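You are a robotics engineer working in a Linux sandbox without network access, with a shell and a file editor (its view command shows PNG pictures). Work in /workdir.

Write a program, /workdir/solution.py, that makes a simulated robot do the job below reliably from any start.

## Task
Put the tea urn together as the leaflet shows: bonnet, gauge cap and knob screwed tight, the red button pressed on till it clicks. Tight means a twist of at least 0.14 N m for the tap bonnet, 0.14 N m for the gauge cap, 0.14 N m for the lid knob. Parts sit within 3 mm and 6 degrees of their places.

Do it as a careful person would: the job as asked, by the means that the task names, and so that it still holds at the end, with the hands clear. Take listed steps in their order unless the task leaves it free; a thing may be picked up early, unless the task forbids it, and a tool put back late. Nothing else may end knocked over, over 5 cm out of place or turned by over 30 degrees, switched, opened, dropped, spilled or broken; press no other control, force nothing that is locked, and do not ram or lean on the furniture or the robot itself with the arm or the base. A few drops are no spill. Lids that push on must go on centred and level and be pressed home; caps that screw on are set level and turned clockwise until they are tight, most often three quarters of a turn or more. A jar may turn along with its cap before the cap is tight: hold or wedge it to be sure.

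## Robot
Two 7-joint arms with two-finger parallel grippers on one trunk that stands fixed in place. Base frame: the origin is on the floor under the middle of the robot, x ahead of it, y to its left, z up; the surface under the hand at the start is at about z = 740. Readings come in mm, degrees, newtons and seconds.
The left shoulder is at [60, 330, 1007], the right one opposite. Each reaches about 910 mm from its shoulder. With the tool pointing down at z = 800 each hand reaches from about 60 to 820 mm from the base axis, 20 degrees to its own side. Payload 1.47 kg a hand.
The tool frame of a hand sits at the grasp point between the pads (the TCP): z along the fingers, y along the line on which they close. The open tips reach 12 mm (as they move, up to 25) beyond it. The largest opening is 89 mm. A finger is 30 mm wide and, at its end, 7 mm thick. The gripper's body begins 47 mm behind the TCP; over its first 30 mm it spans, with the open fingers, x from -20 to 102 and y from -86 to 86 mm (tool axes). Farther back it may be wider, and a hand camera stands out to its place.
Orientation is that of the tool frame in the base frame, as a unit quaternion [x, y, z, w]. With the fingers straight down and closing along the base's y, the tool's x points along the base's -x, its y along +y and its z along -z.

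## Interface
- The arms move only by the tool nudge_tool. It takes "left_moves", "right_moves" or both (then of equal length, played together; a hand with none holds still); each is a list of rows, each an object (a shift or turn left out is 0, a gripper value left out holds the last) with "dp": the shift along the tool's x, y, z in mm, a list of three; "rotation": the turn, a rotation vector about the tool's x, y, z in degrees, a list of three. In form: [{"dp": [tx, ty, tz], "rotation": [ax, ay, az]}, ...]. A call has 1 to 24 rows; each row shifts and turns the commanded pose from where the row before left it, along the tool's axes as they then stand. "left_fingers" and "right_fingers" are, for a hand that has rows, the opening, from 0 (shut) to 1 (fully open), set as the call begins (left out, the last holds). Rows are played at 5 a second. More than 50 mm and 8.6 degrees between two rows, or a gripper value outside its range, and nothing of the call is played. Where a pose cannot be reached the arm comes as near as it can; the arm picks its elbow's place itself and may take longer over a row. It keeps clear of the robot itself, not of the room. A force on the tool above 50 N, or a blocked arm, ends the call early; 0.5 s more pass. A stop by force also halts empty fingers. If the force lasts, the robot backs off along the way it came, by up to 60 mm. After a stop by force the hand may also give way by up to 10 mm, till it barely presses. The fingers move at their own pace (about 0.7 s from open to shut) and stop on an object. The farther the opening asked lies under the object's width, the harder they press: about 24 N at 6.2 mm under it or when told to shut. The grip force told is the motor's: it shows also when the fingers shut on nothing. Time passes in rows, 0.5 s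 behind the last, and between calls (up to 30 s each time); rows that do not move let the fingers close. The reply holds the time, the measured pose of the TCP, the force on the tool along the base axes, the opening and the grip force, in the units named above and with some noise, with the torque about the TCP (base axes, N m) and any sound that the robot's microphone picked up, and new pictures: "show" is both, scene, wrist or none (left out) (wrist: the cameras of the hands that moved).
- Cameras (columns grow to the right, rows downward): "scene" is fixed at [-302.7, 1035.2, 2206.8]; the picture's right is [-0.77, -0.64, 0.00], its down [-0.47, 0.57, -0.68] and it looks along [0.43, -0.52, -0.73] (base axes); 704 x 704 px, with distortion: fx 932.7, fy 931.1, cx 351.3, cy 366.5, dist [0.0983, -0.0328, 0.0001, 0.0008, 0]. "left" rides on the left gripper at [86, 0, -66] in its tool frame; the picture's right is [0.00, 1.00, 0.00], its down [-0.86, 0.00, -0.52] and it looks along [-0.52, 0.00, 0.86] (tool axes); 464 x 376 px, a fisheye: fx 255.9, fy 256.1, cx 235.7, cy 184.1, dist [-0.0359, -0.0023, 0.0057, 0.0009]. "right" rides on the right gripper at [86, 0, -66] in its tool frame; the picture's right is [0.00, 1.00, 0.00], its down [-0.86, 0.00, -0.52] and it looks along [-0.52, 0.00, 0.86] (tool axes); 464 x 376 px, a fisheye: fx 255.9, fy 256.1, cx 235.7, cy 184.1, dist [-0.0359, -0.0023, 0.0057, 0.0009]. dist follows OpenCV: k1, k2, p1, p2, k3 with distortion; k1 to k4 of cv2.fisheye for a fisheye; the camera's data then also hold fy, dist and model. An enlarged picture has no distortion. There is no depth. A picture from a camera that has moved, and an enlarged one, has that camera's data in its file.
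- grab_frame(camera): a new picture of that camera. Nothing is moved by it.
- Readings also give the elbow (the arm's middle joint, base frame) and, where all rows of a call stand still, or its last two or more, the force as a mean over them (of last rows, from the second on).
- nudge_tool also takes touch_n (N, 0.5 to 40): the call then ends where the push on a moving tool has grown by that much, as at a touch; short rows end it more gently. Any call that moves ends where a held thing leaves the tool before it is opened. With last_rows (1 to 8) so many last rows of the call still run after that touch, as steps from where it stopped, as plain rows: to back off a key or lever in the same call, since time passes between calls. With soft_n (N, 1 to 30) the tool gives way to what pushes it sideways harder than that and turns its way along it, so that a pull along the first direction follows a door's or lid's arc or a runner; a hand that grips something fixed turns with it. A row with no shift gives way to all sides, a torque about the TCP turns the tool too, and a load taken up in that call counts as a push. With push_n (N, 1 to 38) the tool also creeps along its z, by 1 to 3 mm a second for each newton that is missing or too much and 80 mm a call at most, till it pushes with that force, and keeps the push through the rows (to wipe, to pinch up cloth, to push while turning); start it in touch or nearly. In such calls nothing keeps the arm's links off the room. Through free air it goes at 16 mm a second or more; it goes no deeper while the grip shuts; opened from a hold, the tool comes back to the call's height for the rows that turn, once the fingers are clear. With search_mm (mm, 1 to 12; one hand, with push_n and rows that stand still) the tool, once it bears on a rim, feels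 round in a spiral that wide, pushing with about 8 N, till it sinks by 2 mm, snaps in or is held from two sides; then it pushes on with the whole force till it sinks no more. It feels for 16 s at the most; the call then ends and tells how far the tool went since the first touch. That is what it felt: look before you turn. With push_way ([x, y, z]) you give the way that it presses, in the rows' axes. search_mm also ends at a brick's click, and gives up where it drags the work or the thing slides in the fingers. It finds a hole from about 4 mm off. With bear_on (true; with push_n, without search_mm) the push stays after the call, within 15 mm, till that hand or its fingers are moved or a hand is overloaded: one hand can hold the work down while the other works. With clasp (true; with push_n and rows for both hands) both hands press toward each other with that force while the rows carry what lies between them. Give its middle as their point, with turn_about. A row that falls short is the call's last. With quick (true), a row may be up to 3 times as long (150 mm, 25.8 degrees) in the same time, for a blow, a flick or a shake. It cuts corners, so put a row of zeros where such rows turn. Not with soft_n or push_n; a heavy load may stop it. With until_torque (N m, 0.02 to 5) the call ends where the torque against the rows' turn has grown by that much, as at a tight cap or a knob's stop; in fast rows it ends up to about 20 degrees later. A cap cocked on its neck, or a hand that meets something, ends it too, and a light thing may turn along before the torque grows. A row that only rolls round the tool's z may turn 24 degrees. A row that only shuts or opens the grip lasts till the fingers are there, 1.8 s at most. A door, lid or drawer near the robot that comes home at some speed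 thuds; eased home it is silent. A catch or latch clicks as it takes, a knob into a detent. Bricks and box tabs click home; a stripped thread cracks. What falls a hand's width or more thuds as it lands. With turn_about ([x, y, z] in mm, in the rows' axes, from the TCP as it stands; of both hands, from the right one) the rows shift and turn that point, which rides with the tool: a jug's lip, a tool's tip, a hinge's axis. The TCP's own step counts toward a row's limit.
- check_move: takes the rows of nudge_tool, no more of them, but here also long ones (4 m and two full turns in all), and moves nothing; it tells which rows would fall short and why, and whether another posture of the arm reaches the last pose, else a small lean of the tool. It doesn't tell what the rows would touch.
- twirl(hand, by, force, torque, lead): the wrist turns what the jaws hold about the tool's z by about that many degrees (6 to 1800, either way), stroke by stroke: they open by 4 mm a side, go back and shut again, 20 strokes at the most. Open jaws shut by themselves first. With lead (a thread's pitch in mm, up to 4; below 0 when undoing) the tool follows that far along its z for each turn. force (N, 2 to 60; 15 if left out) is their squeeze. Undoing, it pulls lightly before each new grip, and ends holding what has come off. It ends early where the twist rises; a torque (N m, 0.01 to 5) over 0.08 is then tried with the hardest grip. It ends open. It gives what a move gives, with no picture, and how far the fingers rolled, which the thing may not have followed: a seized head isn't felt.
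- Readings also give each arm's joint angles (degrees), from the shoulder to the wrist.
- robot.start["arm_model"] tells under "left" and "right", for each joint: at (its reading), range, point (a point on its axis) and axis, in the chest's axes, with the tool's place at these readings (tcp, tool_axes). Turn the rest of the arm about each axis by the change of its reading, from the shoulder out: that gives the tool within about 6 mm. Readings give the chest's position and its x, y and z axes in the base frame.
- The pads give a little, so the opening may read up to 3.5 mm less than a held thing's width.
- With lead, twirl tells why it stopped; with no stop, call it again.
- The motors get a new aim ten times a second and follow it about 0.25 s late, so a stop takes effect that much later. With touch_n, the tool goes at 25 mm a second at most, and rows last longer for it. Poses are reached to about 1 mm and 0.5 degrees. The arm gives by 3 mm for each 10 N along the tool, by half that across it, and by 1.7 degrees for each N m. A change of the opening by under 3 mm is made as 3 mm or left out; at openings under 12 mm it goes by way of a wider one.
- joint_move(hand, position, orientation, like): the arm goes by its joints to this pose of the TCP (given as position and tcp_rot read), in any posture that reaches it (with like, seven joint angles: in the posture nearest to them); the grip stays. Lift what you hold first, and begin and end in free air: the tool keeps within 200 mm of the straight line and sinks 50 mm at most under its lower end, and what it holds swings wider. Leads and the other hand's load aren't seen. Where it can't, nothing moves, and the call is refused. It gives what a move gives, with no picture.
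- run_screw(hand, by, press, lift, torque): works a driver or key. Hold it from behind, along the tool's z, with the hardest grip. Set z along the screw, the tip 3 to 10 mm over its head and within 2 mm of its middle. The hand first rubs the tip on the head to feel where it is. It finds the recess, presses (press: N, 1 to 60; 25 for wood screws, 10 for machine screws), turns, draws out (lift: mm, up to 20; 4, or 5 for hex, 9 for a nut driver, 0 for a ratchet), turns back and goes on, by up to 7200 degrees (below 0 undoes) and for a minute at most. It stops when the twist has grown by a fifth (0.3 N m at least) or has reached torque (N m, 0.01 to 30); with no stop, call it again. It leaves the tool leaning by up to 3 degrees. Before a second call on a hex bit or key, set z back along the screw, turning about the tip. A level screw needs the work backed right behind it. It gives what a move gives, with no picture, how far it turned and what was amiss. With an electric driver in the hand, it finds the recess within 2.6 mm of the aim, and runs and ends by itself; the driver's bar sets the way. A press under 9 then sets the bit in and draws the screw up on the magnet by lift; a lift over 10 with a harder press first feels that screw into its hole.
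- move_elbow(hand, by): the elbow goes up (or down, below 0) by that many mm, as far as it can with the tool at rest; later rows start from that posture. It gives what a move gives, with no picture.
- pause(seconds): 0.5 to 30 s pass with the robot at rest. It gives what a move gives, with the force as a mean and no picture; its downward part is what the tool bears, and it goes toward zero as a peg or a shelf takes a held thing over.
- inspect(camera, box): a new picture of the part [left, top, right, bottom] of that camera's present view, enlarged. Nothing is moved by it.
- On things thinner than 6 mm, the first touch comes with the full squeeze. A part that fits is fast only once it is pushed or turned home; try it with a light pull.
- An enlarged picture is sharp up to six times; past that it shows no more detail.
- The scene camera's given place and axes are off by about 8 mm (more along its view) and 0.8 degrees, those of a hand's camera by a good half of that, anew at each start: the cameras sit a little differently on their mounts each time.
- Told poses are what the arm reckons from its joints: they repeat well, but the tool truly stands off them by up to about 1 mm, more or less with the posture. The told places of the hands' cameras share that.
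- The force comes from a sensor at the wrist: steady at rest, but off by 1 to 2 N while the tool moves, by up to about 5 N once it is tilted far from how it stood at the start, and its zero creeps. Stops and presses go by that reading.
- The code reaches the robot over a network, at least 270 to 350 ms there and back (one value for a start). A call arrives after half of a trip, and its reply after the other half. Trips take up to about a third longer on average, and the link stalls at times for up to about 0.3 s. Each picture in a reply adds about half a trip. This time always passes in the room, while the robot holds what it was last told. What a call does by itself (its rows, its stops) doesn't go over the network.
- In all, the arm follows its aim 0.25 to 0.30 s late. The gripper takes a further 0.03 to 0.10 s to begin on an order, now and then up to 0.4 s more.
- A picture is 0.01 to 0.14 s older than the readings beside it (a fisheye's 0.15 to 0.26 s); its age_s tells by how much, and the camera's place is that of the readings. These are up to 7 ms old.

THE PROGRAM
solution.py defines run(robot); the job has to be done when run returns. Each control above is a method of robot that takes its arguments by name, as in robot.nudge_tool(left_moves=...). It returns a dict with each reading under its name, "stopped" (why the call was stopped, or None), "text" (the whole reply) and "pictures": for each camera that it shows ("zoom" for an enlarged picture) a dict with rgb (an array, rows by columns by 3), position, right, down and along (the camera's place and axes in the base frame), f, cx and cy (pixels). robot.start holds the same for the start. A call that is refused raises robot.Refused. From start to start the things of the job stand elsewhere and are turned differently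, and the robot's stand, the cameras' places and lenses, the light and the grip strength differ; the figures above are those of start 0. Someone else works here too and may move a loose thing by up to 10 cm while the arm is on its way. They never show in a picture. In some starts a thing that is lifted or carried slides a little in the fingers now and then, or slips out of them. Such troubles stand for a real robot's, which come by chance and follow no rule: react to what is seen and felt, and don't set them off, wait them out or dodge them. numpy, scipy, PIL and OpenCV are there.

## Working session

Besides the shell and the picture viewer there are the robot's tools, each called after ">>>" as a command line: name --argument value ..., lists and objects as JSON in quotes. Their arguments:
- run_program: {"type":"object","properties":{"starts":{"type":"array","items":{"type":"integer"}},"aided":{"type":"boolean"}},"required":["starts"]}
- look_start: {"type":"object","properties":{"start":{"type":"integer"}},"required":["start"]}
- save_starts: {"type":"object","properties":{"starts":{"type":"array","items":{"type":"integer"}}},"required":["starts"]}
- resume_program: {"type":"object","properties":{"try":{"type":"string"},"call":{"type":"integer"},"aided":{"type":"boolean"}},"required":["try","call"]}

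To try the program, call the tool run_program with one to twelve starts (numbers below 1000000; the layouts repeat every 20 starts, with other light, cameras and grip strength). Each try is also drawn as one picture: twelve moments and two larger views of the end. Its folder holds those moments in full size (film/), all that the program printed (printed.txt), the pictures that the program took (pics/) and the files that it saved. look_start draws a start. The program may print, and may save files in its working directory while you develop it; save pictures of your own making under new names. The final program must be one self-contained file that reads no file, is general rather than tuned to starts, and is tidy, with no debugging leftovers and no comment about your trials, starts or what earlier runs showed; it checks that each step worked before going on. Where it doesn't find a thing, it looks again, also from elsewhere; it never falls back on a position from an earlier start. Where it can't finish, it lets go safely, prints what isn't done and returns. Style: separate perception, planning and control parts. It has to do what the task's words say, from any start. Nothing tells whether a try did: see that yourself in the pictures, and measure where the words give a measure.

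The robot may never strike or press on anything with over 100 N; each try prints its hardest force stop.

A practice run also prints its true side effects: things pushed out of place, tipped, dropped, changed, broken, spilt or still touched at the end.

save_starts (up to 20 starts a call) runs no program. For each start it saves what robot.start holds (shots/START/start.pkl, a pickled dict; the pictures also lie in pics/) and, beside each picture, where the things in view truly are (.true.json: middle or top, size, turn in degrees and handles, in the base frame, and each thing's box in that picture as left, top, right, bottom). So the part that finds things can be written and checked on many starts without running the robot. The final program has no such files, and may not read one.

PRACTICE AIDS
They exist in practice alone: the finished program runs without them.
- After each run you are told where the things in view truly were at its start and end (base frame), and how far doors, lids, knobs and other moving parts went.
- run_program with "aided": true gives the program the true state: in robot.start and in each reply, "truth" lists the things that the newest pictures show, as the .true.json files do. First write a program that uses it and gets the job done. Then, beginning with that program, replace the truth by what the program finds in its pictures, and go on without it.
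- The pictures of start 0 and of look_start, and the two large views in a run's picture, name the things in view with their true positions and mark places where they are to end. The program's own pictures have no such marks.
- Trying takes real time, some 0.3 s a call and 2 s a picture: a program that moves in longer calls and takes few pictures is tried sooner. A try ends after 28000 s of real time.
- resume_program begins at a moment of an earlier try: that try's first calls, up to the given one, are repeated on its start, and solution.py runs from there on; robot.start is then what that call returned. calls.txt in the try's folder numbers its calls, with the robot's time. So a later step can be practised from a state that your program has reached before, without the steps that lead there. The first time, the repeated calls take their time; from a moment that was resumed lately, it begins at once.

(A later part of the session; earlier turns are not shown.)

```bash
cd /workdir && cat src/30_planning.py
```

```text
# ======================================================================================
# Planning: postures, clearance and grasps
# ======================================================================================

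SAFE = 22.0   # a grasp that costs more than this is near the end of the arm's reach or near other things
PLAY, SIDE_PLAY = 20.0, 11.0   # how much wider the fingers open than a part that stands, and one that has fallen


class Arm:
    """The kinematics of one arm, always with the elbow straight up."""

    def __init__(self, start, side):
        model = start["arm_model"][side]
        chest = shift(*start["chest position"])
        chest[:3, :3] = np.array(start["chest axes"], float).T
        self.sign = 1 if side == "left" else -1
        self.home, self.limits = np.array(model["at"]), np.array(model["range"])
        self.points, self.axes = apply(chest, model["point"]), unit(np.array(model["axis"]) @ chest[:3, :3].T)
        self.tool = shift(*apply(chest, model["tcp"]))
        self.tool[:3, :3] = Rotation.from_matrix(chest[:3, :3] @ np.array(model["tool_axes"]).T).as_matrix()
        self.shoulder = self.points[0]

    def forward(self, joints):
        """The tool's pose, and a point on each joint's axis with that axis."""
        turns = Rotation.from_rotvec(self.axes * np.radians(joints - self.home)[:, None]).as_matrix()
        chain, points, axes = np.eye(4), np.empty((7, 3)), np.empty((7, 3))
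        for i, (point, axis, link) in enumerate(zip(self.points, self.axes, turns)):
            points[i], axes[i] = chain[:3, :3] @ point + chain[:3, 3], chain[:3, :3] @ axis
            chain[:3, 3] += chain[:3, :3] @ (point - link @ point)
            chain[:3, :3] = chain[:3, :3] @ link
        return chain @ self.tool, points, axes

    def bearing(self, point):
        return math.degrees(math.atan2(point[1] - self.shoulder[1], point[0] - self.shoulder[0]))

    def solve(self, pose, margin=4.0, bend=0.0):
        """Joint angles for this pose of the tool, or None where it is near a limit or bends the elbow too little."""
        free = [0, 1, 3, 4, 5, 6]
        joints = np.array([-self.sign * self.bearing(place_of(pose)), 5, 0, 95, 0, 85, 0.0])
        tool, _, axes = self.forward(joints)
        joints[6] = math.degrees(math.atan2(np.cross(tool[:3, 0], pose[:3, 0]) @ axes[6], tool[:3, 0] @ pose[:3, 0]))
        for _ in range(25):
            tool, points, axes = self.forward(joints)
            miss = np.r_[(pose - tool)[:3, 3] / 300, cv2.Rodrigues(pose[:3, :3] @ tool[:3, :3].T)[0].ravel()]
            if norm(miss) < 1e-3:
                joints[6] = wrap(joints[6])
                spare = np.minimum(joints - self.limits[:, 0], self.limits[:, 1] - joints)
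                return joints if spare.min() > margin and joints[3] > max(24 + margin, bend) else None
            slopes = np.vstack([np.cross(axes, tool[:3, 3] - points).T / 300, axes.T])[:, free]
            step = np.degrees(np.linalg.solve(slopes.T @ slopes + 1e-3 * np.eye(6), slopes.T @ miss))
            joints[free] += step * min(1.0, 30 / abs(step).max())
        return None

    def arc(self, start, end):
        """Poses of the tool while the joints go straight from one posture to another."""
        return [self.forward(joints)[0] for joints in np.linspace(start, end, 9)]

    def forearm(self, joints):
        """Middles of balls that cover the arm from the elbow to the gripper. The wrist sits in a fork on its outer side."""
        tool, points, axes = self.forward(joints)
        wrist, fork = points[5], 55 * self.sign * axes[5]
        back = axes[4] * np.sign(axes[4] @ (points[3] - wrist))
        corners = [points[3], wrist + 290 * back, wrist + 210 * back, wrist + 130 * back, wrist + 60 * back + fork,
                   wrist + fork, wrist - 0.15 * fork, *apply(tool, [(0, 0, -285), (0, 0, -215)])]
        return np.vstack([np.linspace(first, last, 3) for first, last in zip(corners, corners[1:])])

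    def strain(self, joints):
        """Grows as the arm comes near full stretch or the end of a joint's range, or folds onto its shoulder."""
        spare = np.minimum(joints - self.limits[:, 0], self.limits[:, 1] - joints)
        folded = joints[3] > 162 and abs(joints[4]) > 70
        return float(np.sum(np.maximum(0, 1 - spare / 30) ** 2) * 10 + max(0.0, 55 - joints[3]) / 2
                     + abs(joints[4]) / 15 + 40 * folded)


@dataclass
class Room:
    """What is known to stand where."""
    stand: list                                 # shapes and poses of the robot's own fixed parts
    urn: np.ndarray = None
    holder: np.ndarray = None
    loose: dict = field(default_factory=dict)   # part: pose
    fitted: list = field(default_factory=list)
    clutter: Ground = None                      # things that are no part of the job
    brink: Ground = None                        # the table's edges

    def site(self, part):
        return self.urn @ shift(*part.site)

    def ceiling(self):
        """Above this height the air is free everywhere."""
        return TABLE + 25 + max([270] + [part.site[2] + part.height for part in self.fitted])

    def fixed(self):
        """Shapes and poses of the urn, of the parts in it, and of the tube's holder."""
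        things = [(URN, self.urn), (HOLDER, self.holder), *((part.shape, self.site(part)) for part in self.fitted)]
        return [(shape, pose) for shape, pose in things if pose is not None]

    def things(self, but=None):
        return self.fixed() + [(part.shape, pose) for part, pose in self.loose.items() if part is not but]

    def around(self, point, but=None):
        """The things that may hide this point from a hand's camera."""
        return [(shape, pose) for shape, pose in self.things(but) if norm((place_of(pose) - point)[:2]) < shape.size + 80]

    def crowding(self, points):
        """Grows as these points come near the clutter."""
        low = points[points[:, 2] < TABLE + 290]
        gaps = self.clutter.distance(low) + 0.22 * (low[:, 2] - TABLE)
        return (max(0.0, 45 - gaps.min(initial=45)) / 10) ** 2


def clearance(things, points, enough):
    """How far these points stay from the things; it tells no more than enough."""
    for shape, pose in things:
        near = points[np.linalg.norm(points - pose[:3, 3], axis=1) < shape.size + enough]
        if len(near):
            enough = min(enough, shape.distance(apply(inverse(pose), near)).min())
    return enough


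def leeway(arm, room, joints, points, but):
    """How far the forearm and these points of the hand stay from all known things."""
    things = room.things(but)
    return min(clearance(things + room.stand, points, 30.0), clearance(things, arm.forearm(joints), 80.0) - 50)


@dataclass
class Plan:
    """How one hand takes a part and where it lets it go."""
    side: str
    width: float
    play: float              # by how much the fingers open wider than that as they come down
    in_part: np.ndarray
    grasp: np.ndarray
    release: np.ndarray
    risk: float              # the cost of taking the part
    cost: float
    final: bool = True       # if not, the part is set down on the table, from where it can be taken better


def is_upright(pose):
    return tilt_of(pose) < 15


def grasp_in_part(part, grip, pitch):
    """The tool's pose in the part's frame. A leaning hand holds it nearer the pads' lower corner."""
    pad = np.clip(pitch / 2.5, -12, 12)
    height = part.floor + (PAD_HALF_WIDTH - 2 - abs(pad)) * math.sin(math.radians(abs(pitch)))
    return shift(*grip, height) @ attitude(0, pitch) @ shift(-pad, 0, -tip_reach(part.width))


def look_height(part):
    """How far above its grasp the hand stops to look at a part."""
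    return part.height - part.floor + 22 + 0.6 * part.radius


def hover_pose(part, tool):
    """Where the hand holds a part to look at it and its gates, given the tool's pose with the part at its site."""
    away = unit(-tool[:3, 0] * (1, 1, 0))
    return shift(*(part.hover + part.aside * away)) @ tool


def pose_cost(arm, room, tools, skin, part, margin):
    """The cost of the hand's way through these poses, the lowest first, or None if it can't be done."""
    postures = [arm.solve(tool, 8.0) for tool in (tools[0], *tools[-2:])]
    if any(joints is None or abs(postures[0][6] - joints[6]) > 90 for joints in postures):
        return None
    points = np.vstack([apply(tool, skin) for tool in tools])
    clear = leeway(arm, room, postures[0], points, part)
    if clear < margin:
        return None
    crowding = room.crowding(points) + room.crowding(arm.forearm(postures[0]) - 50 * UP)
    return max(map(arm.strain, postures)) + 60 / clear + abs(postures[0][6]) / 60 + crowding


def cheapest(arm, room, part, in_part, ways, skin, margin):
    """Cost and first pose of the best of these ways from which the hand can also rise with the part."""
    costs = [(pose_cost(arm, room, tools, skin, part, margin), tools) for tools in ways]
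    body = np.vstack([skin, apply(inverse(in_part), part.skin)])
    for cost, tools in sorted((pair for pair in costs if pair[0] is not None), key=lambda pair: pair[0]):
        if way_up(arm, room, tools[-1], body, part):
            return cost, tools[0]
    return None, None


def plan_release(arm, room, part, in_part):
    """The best pose of the tool with the part at its site."""
    skin = hand_shape(part.width + 8).skin(12)
    if part.oblong:
        yaws = [0]
    elif part.site[:2] == TAP:
        yaws = [arm.sign * yaw for yaw in (10, 25, 40)]
    else:
        yaws = range(0, 360, 20)
    tools = [room.site(part) @ turn(z=yaw) @ in_part for yaw in yaws]
    ways = [[*(shift(z=rise) @ tool for rise in np.linspace(part.drop, part.over - part.site[2], 3)), hover_pose(part, tool)]
            for tool in tools]
    return cheapest(arm, room, part, in_part, ways, skin[skin[:, 2] < -20], 0.5)


def plan_pick(arm, room, part, in_part, pose, step=15):
    """The best pose of the tool on the part where it stands at this pose."""
    skin = hand_shape(part.width + PLAY).skin(12)
    tools = [pose @ turn(z=yaw) @ in_part for yaw in range(0, 360, 180 if part.oblong else step)]
    ways = [[shift(z=rise) @ tool for rise in np.linspace(0, look_height(part) + 5, 3)] for tool in tools]
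    return cheapest(arm, room, part, in_part, ways, skin, 4.0)


def grasps(arms, part, pose, pitches):
    """Each hand that is near enough, with each way of holding the part and the cost of choosing these."""
    for (side, arm), pitch, grip in itertools.product(arms.items(), pitches, part.grips):
        beyond = -arm.sign * pose[1, 3]
        if beyond < 230 and norm(place_of(pose) - arm.shoulder) < 950:
            yield side, grasp_in_part(part, grip, pitch), abs(pitch) / (1.5 if part.thread else 3) + max(0.0, beyond) / 15


def plan_direct(arms, room, part, pose):
    """Ways to bring a part from this pose to its site, the best first."""
    plans = []
    for side, in_part, cost in grasps(arms, part, pose, part.pitches):
        risk, grasp = plan_pick(arms[side], room, part, in_part, pose)
        more, release = (None, None) if grasp is None else plan_release(arms[side], room, part, in_part)
        if release is not None:
            plans.append(Plan(side, part.width, PLAY, in_part, grasp, release, risk, risk + cost + more))
    return sorted(plans, key=lambda plan: plan.cost)


def free_places(room, part, radius):
    """Places on the open table with this much room round them, the handiest first."""
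    places = np.array(list(itertools.product(range(280, 700, 20), range(-480, 481, 20), [TABLE])))
    places = places[np.minimum(room.clutter.distance(places) - 25, room.brink.distance(places)) > radius + 15]
    things = room.things(part) + [(URN, room.urn @ shift(z=-200))]
    gaps = [shape.distance(apply(inverse(pose), places + height * UP)) for shape, pose in things for height in (3, 40)]
    spare = np.minimum(np.min(gaps, axis=0) - radius, 90)
    order = np.argsort(0.15 * abs(places[:, 1]) + 0.15 * abs(places[:, 0] - 450) - spare)
    chosen = []
    for place in places[order][spare[order] > 15]:
        if len(chosen) < 14 and all(norm(place - other) > 50 for other in chosen):
            chosen.append(place)
    return chosen


def free_spots(room, part):
    """Poses on the open table at which a part could be stood, the handiest first."""
    yaws = range(0, 180, 30) if part.oblong else (0,)
    return [shift(*place) @ turn(z=yaw) for place in free_places(room, part, part.radius) for yaw in yaws]


def plan_relay(arms, room, part):
    """Ways to set a part down where a hand can take it well, the best first."""
    pose, picks, plans = room.loose[part], [], []
    for side, in_part, cost in grasps(arms, part, pose, (0, 12, 24, 36, -12, -24, -36)):
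        risk, grasp = plan_pick(arms[side], room, part, in_part, pose, 10)
        if grasp is not None:
            picks.append(Plan(side, part.width, PLAY, in_part, grasp, None, risk, risk + cost, final=False))
    for spot in free_spots(room, part) if picks else ():
        if not any(plan.risk < SAFE for plan in plan_direct(arms, room, part, spot)):
            continue
        for pick in picks:
            more, release = plan_pick(arms[pick.side], room, part, pick.in_part, spot)
            if release is not None and more < SAFE:
                plans.append(replace(pick, release=release, cost=pick.cost + more))
        if plans:
            break
    return sorted(plans, key=lambda plan: plan.cost)


def side_grasp(part, pose, spin, pitch, tilt):
    """A grasp at the waist for taking a part at this pose and setting it down with this tilt.

    Gives its cost, the tool's pose in the part's frame and the part's pose as it is let go over the origin.
    The less room the table leaves the fingers, the nearer to a corner of the pads the part is held.
    """
    tip, hand = tip_reach(part.girth), hand_shape(part.girth + 1)
    held = shift(z=part.waist) @ attitude(spin, pitch)
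    end = turn(y=math.copysign(tilt, pitch)) @ turn(z=-spin) @ shift(z=-part.height / 2)
    end = shift(z=TABLE - apply(end, part.skin)[:, 2].min()) @ end
    corners = hand.skin(200)
    least = TABLE + np.where(corners[:, 2] > -5, 0.6, 12.0)
    first, last = ((apply(where @ held, corners)[:, 2] - least).min() for where in (pose, end))
    choices = []
    for aside, depth in itertools.product(range(-12, 13, 2), (3, 5, 8, 12)):
        offset = np.array([-aside, 0, depth - tip])
        clear, fall = first + (pose @ held)[2, :3] @ offset, max(0.0, -last - (end @ held)[2, :3] @ offset)
        if clear > 0 and fall < 18:
            cost = 0.6 * fall + max(3 - clear, 0) + 12 / depth + 12 / (PAD_HALF_WIDTH - abs(aside))
            choices.append((cost, held @ shift(*offset), shift(z=fall) @ end))
    if choices:
        cost, in_part, end = min(choices, key=lambda choice: choice[0])
        leans = np.array([180 - tilt_of(where @ held) for where in (pose, end)])
        if hand.distance(apply(inverse(in_part), part.skin)).min() > 0:
            return cost + np.sum((leans / 30) ** 2) + (3 * tilt / part.tipping if tilt < 60 else 0), in_part, end
    return None


def side_grasps(part, pose, tilts):
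    """All such grasps in which the pads close along a level line, the cheapest first."""
    pitches = range(25, 50, 10) if part.stands and tilts[0] == 0 else range(-175, 180, 10)
    ways = itertools.product(range(90, 450, 180 if part.oblong else 45), pitches, tilts)
    ways = [(spin, pitch, tilt) for spin, pitch, tilt in ways
            if abs((pose @ attitude(spin))[2, 1]) < 0.25 and (pose @ attitude(spin, pitch))[2, 2] < -0.3]
    return sorted(filter(None, (side_grasp(part, pose, *way) for way in ways)), key=lambda grasp: grasp[0])


def leaning_cost(arm, room, part, tool):
    """The cost of a pose in which the hand may lean low over the table, or None if it can't be taken."""
    skin = hand_shape(part.girth + SIDE_PLAY).skin(12)
    cost = pose_cost(arm, room, [shift(z=rise) @ tool for rise in (0, 30, 60)], skin, part, 1.5)
    if cost is None or (tilt_of(tool) < 160 and room.crowding(apply(tool, skin[skin[:, 2] < -30])) > 8):
        return None
    forearm = arm.forearm(arm.solve(tool))
    free = min(clearance(room.stand, forearm[6:], 80.0), forearm[:, 2].min() - TABLE) > 60
    return cost if free and way_up(arm, room, tool, skin, part) else None


def plan_lay_down(arm, room, part, in_part, end):
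    """Where to let a part go on the open table. If it doesn't stand yet, the hand has to be able to go on from there."""
    points = apply(end, part.skin)
    rests = shift(z=TABLE - points[:, 2].min()) @ end
    onward = [grasp for _, grasp, _ in side_grasps(part, rests, (0, part.tipping))[:5]] if 60 < tilt_of(end) < 120 else []
    for place in free_places(room, part, norm(np.ptp(points[:, :2], axis=0)) / 2):
        spots = [shift(*place[:2]) @ turn(z=yaw) for yaw in range(0, 360, 30) if place[1] * arm.sign > -150]
        costs = [(leaning_cost(arm, room, part, spot @ end @ in_part) or SAFE, spot) for spot in spots]
        for cost, spot in sorted((pair for pair in costs if pair[0] < SAFE), key=lambda pair: pair[0]):
            if not onward or any((leaning_cost(arm, room, part, spot @ rests @ grasp) or SAFE) < SAFE for grasp in onward):
                return cost, spot @ end @ in_part
    return None, None


def plan_righting(arms, room, part):
    """Ways to turn a fallen part upright, or else part of the way, or else to lay it where that can be done.

    The tube can't be stood on the table, so it goes to its site in the grasp in which it was turned.
    """
    pose, plans = room.loose[part], []
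    upright = (0,) if part.stands else (0, part.tipping / 2, part.tipping)
    for tilts in [upright, *((tilt,) for tilt in sorted(part.tilts)[1:] if tilt < tilt_of(pose) + 20)]:
        picks, final = [], bool(part.stands) and tilts is upright
        for (cost, in_part, end), (side, arm) in itertools.product(side_grasps(part, pose, tilts), arms.items()):
            risk = leaning_cost(arm, room, part, pose @ in_part) if pose[1, 3] * arm.sign > -230 and len(picks) < 12 else None
            if risk is not None and (risk < SAFE or tilts[0] > tilt_of(pose) - 20):
                picks.append((Plan(side, part.girth, SIDE_PLAY, in_part, pose @ in_part, None, risk, risk + cost, final), end))
        for pick, end in sorted(picks, key=lambda pair: pair[0].cost)[:3]:
            arm = arms[pick.side]
            more, release = plan_release(arm, room, part, pick.in_part) if final else plan_lay_down(arm, room, part, pick.in_part, end)
            if release is not None:
                plans.append(replace(pick, release=release, cost=pick.cost + more))
        if plans:
            break
    return sorted(plans, key=lambda plan: plan.cost)


def plan_part(arms, room, part):
    """Ways to go on with a part, the best first. One that is awkward to take is first set down elsewhere."""
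    if not is_upright(room.loose[part]):
        return plan_righting(arms, room, part)
    plans = plan_direct(arms, room, part, room.loose[part])
    if not part.stands and not any(plan.risk < SAFE for plan in plans):
        relays = plan_relay(arms, room, part)
        plans = sorted(plans + relays, key=lambda plan: plan.risk + (0 if plan.final else 8))
    return plans


def plan_looks(arm, room, point, height, count=3):
    """Poses at this height from which the hand sees a point on the table well, from sides that lie far apart."""
    skin, choices = hand_shape(FULL_OPENING).skin(20), []
    for yaw, pitch in itertools.product(range(0, 360, 30), (0, 25)):
        tool = shift(*point[:2], TABLE) @ attitude(yaw, pitch) @ shift(z=-height)
        cost = pose_cost(arm, room, [tool], skin, None, 12.0)
        if cost is not None and way_up(arm, room, tool, skin):
            choices.append((cost + pitch / 5, yaw, tool))
    looks = []
    for _, yaw, tool in sorted(choices, key=lambda choice: choice[0]):
        if all(abs(wrap(yaw - other)) >= 90 for other, _ in looks):
            looks.append((yaw, tool))
    return sorted((tool for _, tool in looks[:count]), key=lambda tool: arm.solve(tool)[6])


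def plan_stroke(arm, room, part, tool, axis):
    """The angles, from this pose, between which the hand can turn about a part that it screws on."""
    skin = hand_shape(part.width + 10).skin(12)
    skin = skin[skin[:, 2] < -20]

    def limit(step):
        angle, joints = 0, arm.solve(tool, 1.0)
        while joints is not None and abs(angle) < 330:
            pose = about(axis, turn(z=angle + step)) @ tool
            ahead = arm.solve(pose, 12.0)
            if ahead is None or abs(ahead - joints).max() > 20:
                break
            if leeway(arm, room, ahead, apply(shift(z=-part.thread) @ pose, skin), part) < 3:
                break
            angle, joints = angle + step, ahead
        return angle

    return limit(5), limit(-5)


def foot_pose(facing, point, height, fulcrum=None):
    """A part's pose with its foot at this height over a point: upright, or on the line to a fulcrum."""
    pose = shift(*point[:2], TABLE + height) @ turn(z=facing)
    if fulcrum is None:
        return pose
    lean = turn(*np.degrees(np.cross(UP, unit(fulcrum - point))))
    return about(point, lean) @ pose


def descent(first, last, marks):
    """Heights on the way down: in short steps near the marks, where a touch is likely."""
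    heights = [first]
    while heights[-1] > last:
        near = any(-3 < heights[-1] - mark < 8 for mark in marks)
        heights.append(max(last, heights[-1] - (1.0 if near else 4.0)))
    return heights


# Where to try when a part comes down on an edge. Pictures are least sure along x, the way to the camera.
PECKS = [(0, 0), (-1, 0), (1, 0), (-0.5, -0.9), (0.5, 0.9), (-0.5, 0.9), (0.5, -0.9), (-2, 0), (2, 0),
         (1.5, 0.9), (-1.5, -0.9), (1.5, -0.9), (-1.5, 0.9), (0, 1.8), (0, -1.8)]
SIDE_PECKS = [(0, 0), (0, 1), (0, -1), (0, 2), (0, -2), (0, 3), (0, -3)]


def way_up(arm, room, pose, body, but=None, bend=31.0):
    """Poses from this one to above the ceiling: straight up, and sideways where the arm's reach ends."""
    way = [pose]
    need = room.ceiling() - apply(pose, body)[:, 2].min()
    if need <= 0:
        return way
    if arm.solve(shift(z=need) @ pose, 1.0, bend) is not None:
        return [pose, shift(z=need) @ pose]
    for rise in np.diff(spaced(0, need, 30)):
        choices = []
        for aside in 0, 15, 30, 50:
            for row in circle(aside, rise, step=aside / 2)[:, :3] if aside else [rise * UP]:
                trial = shift(*row) @ way[-1]
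                joints = arm.solve(trial, 1.0, bend)
                if joints is not None:
                    points = np.vstack([apply(blend(way[-1], trial, share), body) for share in (0.5, 1)])
                    choices.append((leeway(arm, room, joints, points, but) - room.crowding(points), trial))
            if choices and max(clear for clear, _ in choices) > 8:
                break
        else:
            return None
        way.append(max(choices, key=lambda choice: choice[0] + arm.solve(choice[1], 1.0)[3] / 2)[1])
    return way


def way_across(arm, room, first, last, body, depth=0):
    """Joint moves between two poses above the ceiling, with stops where one move would stray."""
    start, end = arm.solve(first, 1.0), arm.solve(last, 1.0)
    if start is not None and end is not None and depth < 2:
        poses = arm.arc(start, end)
        sag = room.ceiling() - min(apply(pose, body)[:, 2].min() for pose in poses)
        if sag > 10 or norm((poses[4] - blend(first, last, 0.5))[:3, 3]) > 120:
            halfway = way_up(arm, room, poses[4], body)
            if halfway:
                return (way_across(arm, room, first, halfway[-1], body, depth + 1)
                        + way_across(arm, room, halfway[-1], last, body, depth + 1))
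    return [(last, end)]


def plan_route(arm, room, here, goal, body):
    """The way to a goal: poses up to the free air, joint moves across it, and poses down again."""
    up, down = (way_up(arm, room, pose, body) or way_up(arm, room, pose, body, bend=0.0) for pose in (here, goal))
    if up is None or down is None or arm.solve(goal, 1.0) is None:
        return None
    across = way_across(arm, room, up[-1], down[-1], body) if mismatch(up[-1], down[-1]) > 0.1 else []
    return up[1:], across, down[-2::-1]


def within_reach(arm, pose):
    """This pose, drawn towards the shoulder as far as the arm needs it to be."""
    inward = unit((arm.shoulder - place_of(pose)) * (1, 1, 0))
    trials = (shift(*(way * inward)) @ pose for way in range(0, 200, 15))
    return next((trial for trial in trials if arm.solve(trial) is not None), None)
```

```bash
cd /workdir && cat src/40_control.py src/45_grip.py
```

```text
# ======================================================================================
# Control: one hand with its camera
# ======================================================================================

GIVE = np.array([0.15, 0.15, 0.33])   # mm by which an arm that points down gives for each newton


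class Trouble(Exception):
    """A step did not work out; the text says what was seen or felt."""


class Hand:
    """Moves one arm and keeps its latest readings."""

    def __init__(self, robot, side):
        self.robot, self.side, self.arm = robot, side, Arm(robot.start, side)
        self.sounds = []
        self.read(robot.start)
        self.aim = self.pose
        self.mount = np.eye(4)
        picture = robot.start["pictures"][side]
        self.lens = View(picture, picture["position"], self.mount)
        self.camera = inverse(self.pose) @ self.lens.told

    def read(self, reply):
        def reading(name):
            return np.array(reply[f"{self.side}_{name}"], float)

        self.pose = shift(*reading("position"))
        self.pose[:3, :3] = Rotation.from_quat(reading("tcp_rot")).as_matrix()
        self.force, self.moment, self.joints = reading("contact_force"), reading("moment"), reading("joint angles")
        self.gap, self.squeeze = float(reading("finger_gap")), float(reading("finger_force"))
        self.stopped = reply["stopped"]
        self.sounds += [line for line in reply["text"].splitlines() if line.startswith("heard")]

    def call(self, control, **arguments):
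        try:
            return getattr(self.robot, control)(**arguments)
        except self.robot.Refused as refusal:
            raise Trouble(f"the robot refused {control}: {refusal}") from refusal

    def play(self, poses, opening=None, **options):
        """Goes through the poses, a row each. Tells whether something stopped it."""
        if opening is not None:
            options[f"{self.side}_fingers"] = float(np.clip(opening / FULL_OPENING, 0, 1))
        for first in range(0, len(poses), 24):
            path = [self.aim, *poses[first:first + 24]]
            steps = [inverse(before) @ after for before, after in zip(path, path[1:])]
            rows = [{"dp": place_of(step).tolist(), "rotation": rotation_of(step).tolist()} for step in steps]
            self.read(self.call("nudge_tool", **{f"{self.side}_moves": rows}, **options))
            self.aim = path[-1]
            if self.stopped:
                between = [blend(*pair, share) for pair in zip(path, path[1:]) for share in np.linspace(0, 1, 11)]
                self.aim = min(between, key=lambda pose: mismatch(pose, self.pose))
            if mismatch(self.aim, self.pose) > 1.8 + 0.4 * norm(self.force):
                self.aim = self.pose
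            if self.stopped and "left the tool" in self.stopped:
                raise Trouble("it slipped out of the fingers")
            if self.stopped:
                return True
        return False

    def glide(self, poses, opening=None, **options):
        """Goes through poses at which nothing should be in the way."""
        if self.play(poses, opening, **options):
            raise Trouble(f"the {self.side} hand was stopped: {self.stopped}")

    def move(self, target, step=45.0, opening=None):
        """Goes straight through free air."""
        for _ in range(3):
            self.glide(line(self.aim, target, step), opening)
            if mismatch(target, self.aim) < 0.1:
                return
        raise Trouble(f"the {self.side} hand can't reach its pose")

    def feel(self, target, force=3.0, step=1.0):
        """Creeps towards a pose. Tells whether it touched something on the way."""
        return self.play(line(self.aim, target, step), touch_n=force)

    def probe(self, poses, force=3.5):
        """Follows the poses until something is in the way. A touch counts once it is felt twice at the same place."""
        touch = None
        while poses and self.play(poses, touch_n=force):
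            if touch is not None and mismatch(touch, self.pose) < 0.8:
                return True
            touch, left = self.pose, mismatch(self.aim, poses[-1])
            poses = [pose for pose in poses if mismatch(pose, poses[-1]) < left - 0.3]
            poses[:1] = line(self.aim, poses[0], 1.0) if poses else []
        return False

    def feel_for_hole(self, width, force=8.0):
        """Bears down and feels round in a spiral until the held thing sinks."""
        down = (self.aim[:3, :3].T @ -UP).tolist()
        reply = self.call("nudge_tool", **{f"{self.side}_moves": [{"dp": [0, 0, 0]}] * 2}, push_n=force, search_mm=width, push_way=down)
        self.read(reply)
        self.aim = shift(*-self.force * GIVE) @ self.pose
        log('   searched', place_of(self.pose), self.force, reply['text'][-300:].replace('\n', ' / '))
        self.play([shift(z=0.3) @ self.pose])

    def swing(self, target, joints):
        """Goes by the joints. Where the robot finds no such way, the tool follows the same arc row by row."""
        try:
            self.read(self.robot.joint_move(hand=self.side, position=place_of(target).tolist(), like=joints.tolist(),
                                            orientation=Rotation.from_matrix(target[:3, :3]).as_quat().tolist()))
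        except self.robot.Refused:
            log('   refused', self.joints, joints, place_of(target), yaw_of(target))
            arc = [self.aim, *self.arm.arc(self.joints, joints)[1:-1], target]
            self.glide([pose for pair in zip(arc, arc[1:]) for pose in line(*pair, 45)])
            return self.move(target)
        self.aim = self.pose if self.stopped else target
        if self.stopped:
            raise Trouble(f"the {self.side} arm was stopped: {self.stopped}")

    def set_fingers(self, opening):
        self.play([self.aim], opening)

    def twist(self, axis):
        """The torque that works against a clockwise turn about the upright through this point."""
        return float((self.moment + np.cross((place_of(self.pose) - axis) / 1000, self.force))[2])

    def rest(self, seconds=0.5):
        self.read(self.call("pause", seconds=seconds))

    def frame(self):
        return self.view(self.call("grab_frame", camera=self.side), self.side)

    def close_up(self, points, margin=8):
        """An enlarged picture around these points."""
        pixels = self.lens.pixels(apply(inverse(self.pose @ self.camera @ self.mount), points))
        size = np.array(self.lens.rgb.shape[1::-1])
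        low, high = np.clip(pixels.min(axis=0), 0, size), np.clip(pixels.max(axis=0), 0, size)
        half = np.clip((high - low).max() / 2 + margin, 58, size.min() / 2 - 1)
        middle = np.clip((low + high) / 2, half, size - half)
        box = [float(value) for value in (*(middle - half), *(middle + half))]
        return self.view(self.call("inspect", camera=self.side, box=box), "zoom")

    def view(self, reply, name):
        if f"{self.side}_position" in reply:
            self.read(reply)
        place = place_of(self.pose @ self.camera)
        return View(reply["pictures"][name], place, self.mount, [(gripper_shape(self.gap), self.pose)])

    def rise_to(self, height):
        if height > self.aim[2, 3] + 1:
            self.move(shift(z=height - self.aim[2, 3]) @ self.aim, 15)

    def travel(self, room, goal, load=None, opening=None):
        """Goes up, across at a safe height and down again to the goal."""
        route = plan_route(self.arm, room, self.aim, goal, self.body(load))
        if route is None:
            raise Trouble(f"the {self.side} hand has no free way")
        up, across, down = route
        for pose in up:
            self.move(pose)
        for pose, joints in across:
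            self.swing(pose, joints)
        for pose in down:
            self.move(pose, opening=opening)
        if opening is not None and abs(self.gap - opening) > 3:
            self.set_fingers(opening)

    def body(self, load=None):
        """Points all over the hand and what it holds, in the tool frame."""
        skin = hand_shape(self.gap).skin(20)
        return skin if load is None else np.vstack([skin, load])


class Grip:
    """A hand that holds a part, and what it can do with it."""

    def __init__(self, hand, part, held):
        self.hand, self.part, self.held = hand, part, held

    @property
    def pose(self):
        return self.hand.pose @ self.held

    @property
    def foot(self):
        return self.pose[2, 3] - TABLE

    @property
    def load(self):
        return apply(self.held, self.part.skin)

    @property
    def holds(self):
        return max(self.part.width - 4, 3.2) < self.hand.gap < self.part.width + 2.5 and self.hand.squeeze > 8

    def make_sure(self):
        if not self.holds:
            raise Trouble(f"the fingers don't hold the {self.part.name}: they stand at {self.hand.gap} mm")

    def tool_for(self, pose):
        return pose @ inverse(self.held)

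    def let_go(self):
        self.hand.set_fingers(self.part.width + 8)

    def pass_gate(self, facing, point, rest, end, fulcrum=None):
        """Lowers the part past a point, towards the height of the end. Where it meets an edge, it tries beside it."""
        hand, level, touches = self.hand, point[2] - TABLE, []
        through = level - min(4.0, (level - rest) / 2)
        for count, peck in enumerate(SIDE_PECKS if self.part.oblong else PECKS):
            aim = point + apply(turn(z=facing), (*peck, 0))
            path = [self.tool_for(foot_pose(facing, aim, height, fulcrum)) for height in descent(level + 3, end, (level, rest))]
            hand.probe(line(hand.aim, path[0], 4) + path[1:])
            log('   gate', level, peck, bool(hand.stopped), place_of(self.pose) - (0, 0, TABLE), hand.force)
            self.make_sure()
            touches.append(self.foot)
            if self.part.thread and self.foot > through and count % 5 == 0:
                hand.feel_for_hole(3 + count // 5)
                aim[:2] = self.pose[:2, 3]
                if self.foot < max(touches) - 1.6:
                    hand.probe(line(hand.aim, shift(z=end - self.foot) @ hand.aim, 1.0))
                log('   sunk', place_of(self.pose) - (0, 0, TABLE), hand.force)
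            if self.foot < through or self.foot < min(max(touches) - 1.6, rest + 2):
                return aim
            hand.move(shift(z=max(level + 3 - self.foot, 2)) @ hand.aim)
        raise Trouble(f"the {self.part.name} meets something {min(touches):.0f} mm above the table")

    def lower(self, facing, points):
        """Lowers the part through all its gates, which lie at these points, until it rests."""
        part, last = self.part, None
        ends = [gate.level + 3 for gate in part.gates[1:]] + [part.rest - (0 if part.drop else 6)]
        for point, end in zip(points, ends):
            last = self.pass_gate(facing, point, part.rest, end, last if last is not None and last[2] - point[2] > 60 else None)

    def hinge_in(self, facing, point):
        """Lowers the near end into a tray, draws it against the tray's near wall and then lets the far end down."""
        hand, ahead, depth = self.hand, turn(z=facing)[:3, 0], point[2] - TABLE - 6
        tipped = Grip(hand, self.part, self.held @ about((self.part.skin[:, 0].min(), 0, 0), turn(y=7)))
        inside = tipped.pass_gate(facing, point + 3.5 * ahead, self.part.rest, depth)
        drawn = foot_pose(facing, inside - 6.5 * ahead, depth)
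        hand.probe(line(hand.aim, tipped.tool_for(drawn), 1.5))
        hand.probe(line(hand.aim, self.tool_for(drawn), 1.5, 1.0))
        hand.probe(line(hand.aim, shift(z=self.part.rest - 6 - self.foot) @ hand.aim, 1.0))
        log('   hinged', place_of(self.pose) - (0, 0, TABLE), hand.force)

    def slide_to(self, site):
        """Slides the part ahead until it meets its stop, which has to be at its site."""
        ahead = site[:3, 0]
        way = (place_of(site) - place_of(self.pose)) @ ahead + 8
        met = self.hand.probe(line(self.hand.aim, shift(*(way * ahead + 0.5 * UP)) @ self.hand.aim, 1.0))
        log('   slid', met, place_of(inverse(site) @ self.pose), self.hand.force)
        if not met or (place_of(site) - place_of(self.pose)) @ ahead > 2.5:
            raise Trouble(f"the {self.part.name} doesn't meet its stop where it should")
        self.hand.move(shift(*-ahead) @ self.hand.aim)

    def press(self, force):
        self.hand.feel(shift(z=-3 - force / 3) @ self.hand.aim, force, 0.5)
        log('   pressed', force, self.foot, self.hand.force, self.hand.sounds)
        self.hand.play([self.hand.pose])

    def is_fast(self):
        """Tries the part with a light pull."""
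        start = self.hand.aim
        fast = self.hand.feel(shift(z=5) @ start, 4.0)
        log('   pull', fast, self.foot, self.hand.force)
        self.hand.feel(start, 4.0)
        return fast

    def snap_on(self):
        """Presses the part down, harder each time, until it is heard to click."""
        for force in 16, 22, 30:
            if any("snap" in sound or "click" in sound for sound in self.hand.sounds):
                return
            self.press(force)
        if not self.is_fast():
            raise Trouble(f"the {self.part.name} doesn't click on")


class Screwing:
    """Turns a part that is held on its seat clockwise, stroke by stroke, until it is tight."""

    TIGHT = 0.21    # N m, with a margin over what is asked
    BEARING = 4.0   # N with which the hand bears on the part while that turns freely

    def __init__(self, grip, room):
        self.grip, self.hand, self.part = grip, grip.hand, grip.part
        self.axis, self.base = place_of(grip.pose), grip.hand.aim
        self.first, self.last = plan_stroke(self.hand.arm, room, self.part, self.base, self.axis)
        self.angle = self.sunk = self.turned = 0.0
        self.free_run = 360 * (self.part.thread - 1.3) / self.part.lead
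        log('   window', self.first, self.last)

    def tool(self, angle, depth):
        return shift(z=-depth) @ about(self.axis, turn(z=angle)) @ self.base

    def go(self, angles, depth, **options):
        """Turns through these angles, following the thread down from this depth."""
        poses = [self.tool(angle, depth + self.part.lead * (self.start - angle) / 360) for angle in angles]
        stopped = self.hand.play(poses, **options)
        reached = min(spaced(self.angle, angles[-1], 0.5), key=lambda angle: mismatch(self.tool(angle, depth), self.hand.aim))
        reached = reached if stopped else angles[-1]
        self.turned += self.angle - reached
        self.angle = reached
        return stopped

    def wring(self):
        """Turns on in small steps under the part's full push. Tells whether the twist came to be tight."""
        hand, depth = self.hand, GIVE[2] * self.part.push
        for step in range(12):
            self.go([self.angle - 1.5, self.angle - 3], self.sunk + depth)
            twist, push = hand.twist(self.axis) - self.idle_twist, hand.force[2] - self.idle_push
            log('   step', self.angle, 'tw %.3f' % twist, hand.force, 'z %.1f' % self.grip.foot)
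            if twist > self.TIGHT or (step > 2 and twist < 0.1) or self.angle < self.last - 8:
                return twist > self.TIGHT
            depth += np.clip(0.5 * GIVE[2] * (self.part.push - push), -1, 0.4)
        return False

    def stroke(self):
        """Turns as far as the hand can. Tells whether the part is tight."""
        hand, height = self.hand, self.hand.pose[2, 3]
        self.start, self.idle_twist, self.idle_push = self.angle, hand.twist(self.axis), hand.force[2]
        for _ in range(4):
            spare = max(0.0, self.free_run - self.turned)
            brisk = max(self.angle - spare, self.last) if tilt_of(self.base) > 175 else self.angle
            push = self.BEARING if spare > self.angle - self.last else self.part.push
            stopped = self.go([*spaced(self.angle, brisk, 18)[:-1], *spaced(brisk, self.last, 8.4)], self.sunk + GIVE[2] * push,
                              until_torque=0.13, quick=bool(brisk < self.angle))
            log('   stroke', stopped, self.angle, self.turned, 'z %.1f' % (hand.pose[2, 3] - height), 'tw %.3f %.3f' % (self.idle_twist, hand.twist(self.axis)), hand.force)
            if (stopped or hand.twist(self.axis) - self.idle_twist > 0.1) and self.wring():
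                hand.play([hand.pose])
                return True
            if self.angle < self.last + 5:
                break
        self.sunk = min(self.sunk + height - hand.pose[2, 3], self.part.thread)
        return False

    def regrip(self):
        """Lets go, turns back and takes hold again."""
        hand = self.hand
        hand.play([self.tool(self.angle, self.sunk)], self.part.width + 9)
        hand.glide([self.tool(angle, self.sunk) for angle in spaced(self.angle, self.first, 24)], quick=True)
        self.angle = self.first
        hand.set_fingers(0)
        log('   regrip', hand.gap, 'sunk %.2f' % self.sunk, hand.force)
        self.grip.make_sure()

    def run(self):
        while not self.stroke():
            if self.turned > self.free_run + 1200:
                raise Trouble(f"the {self.part.name} doesn't get tight")
            self.regrip()
```

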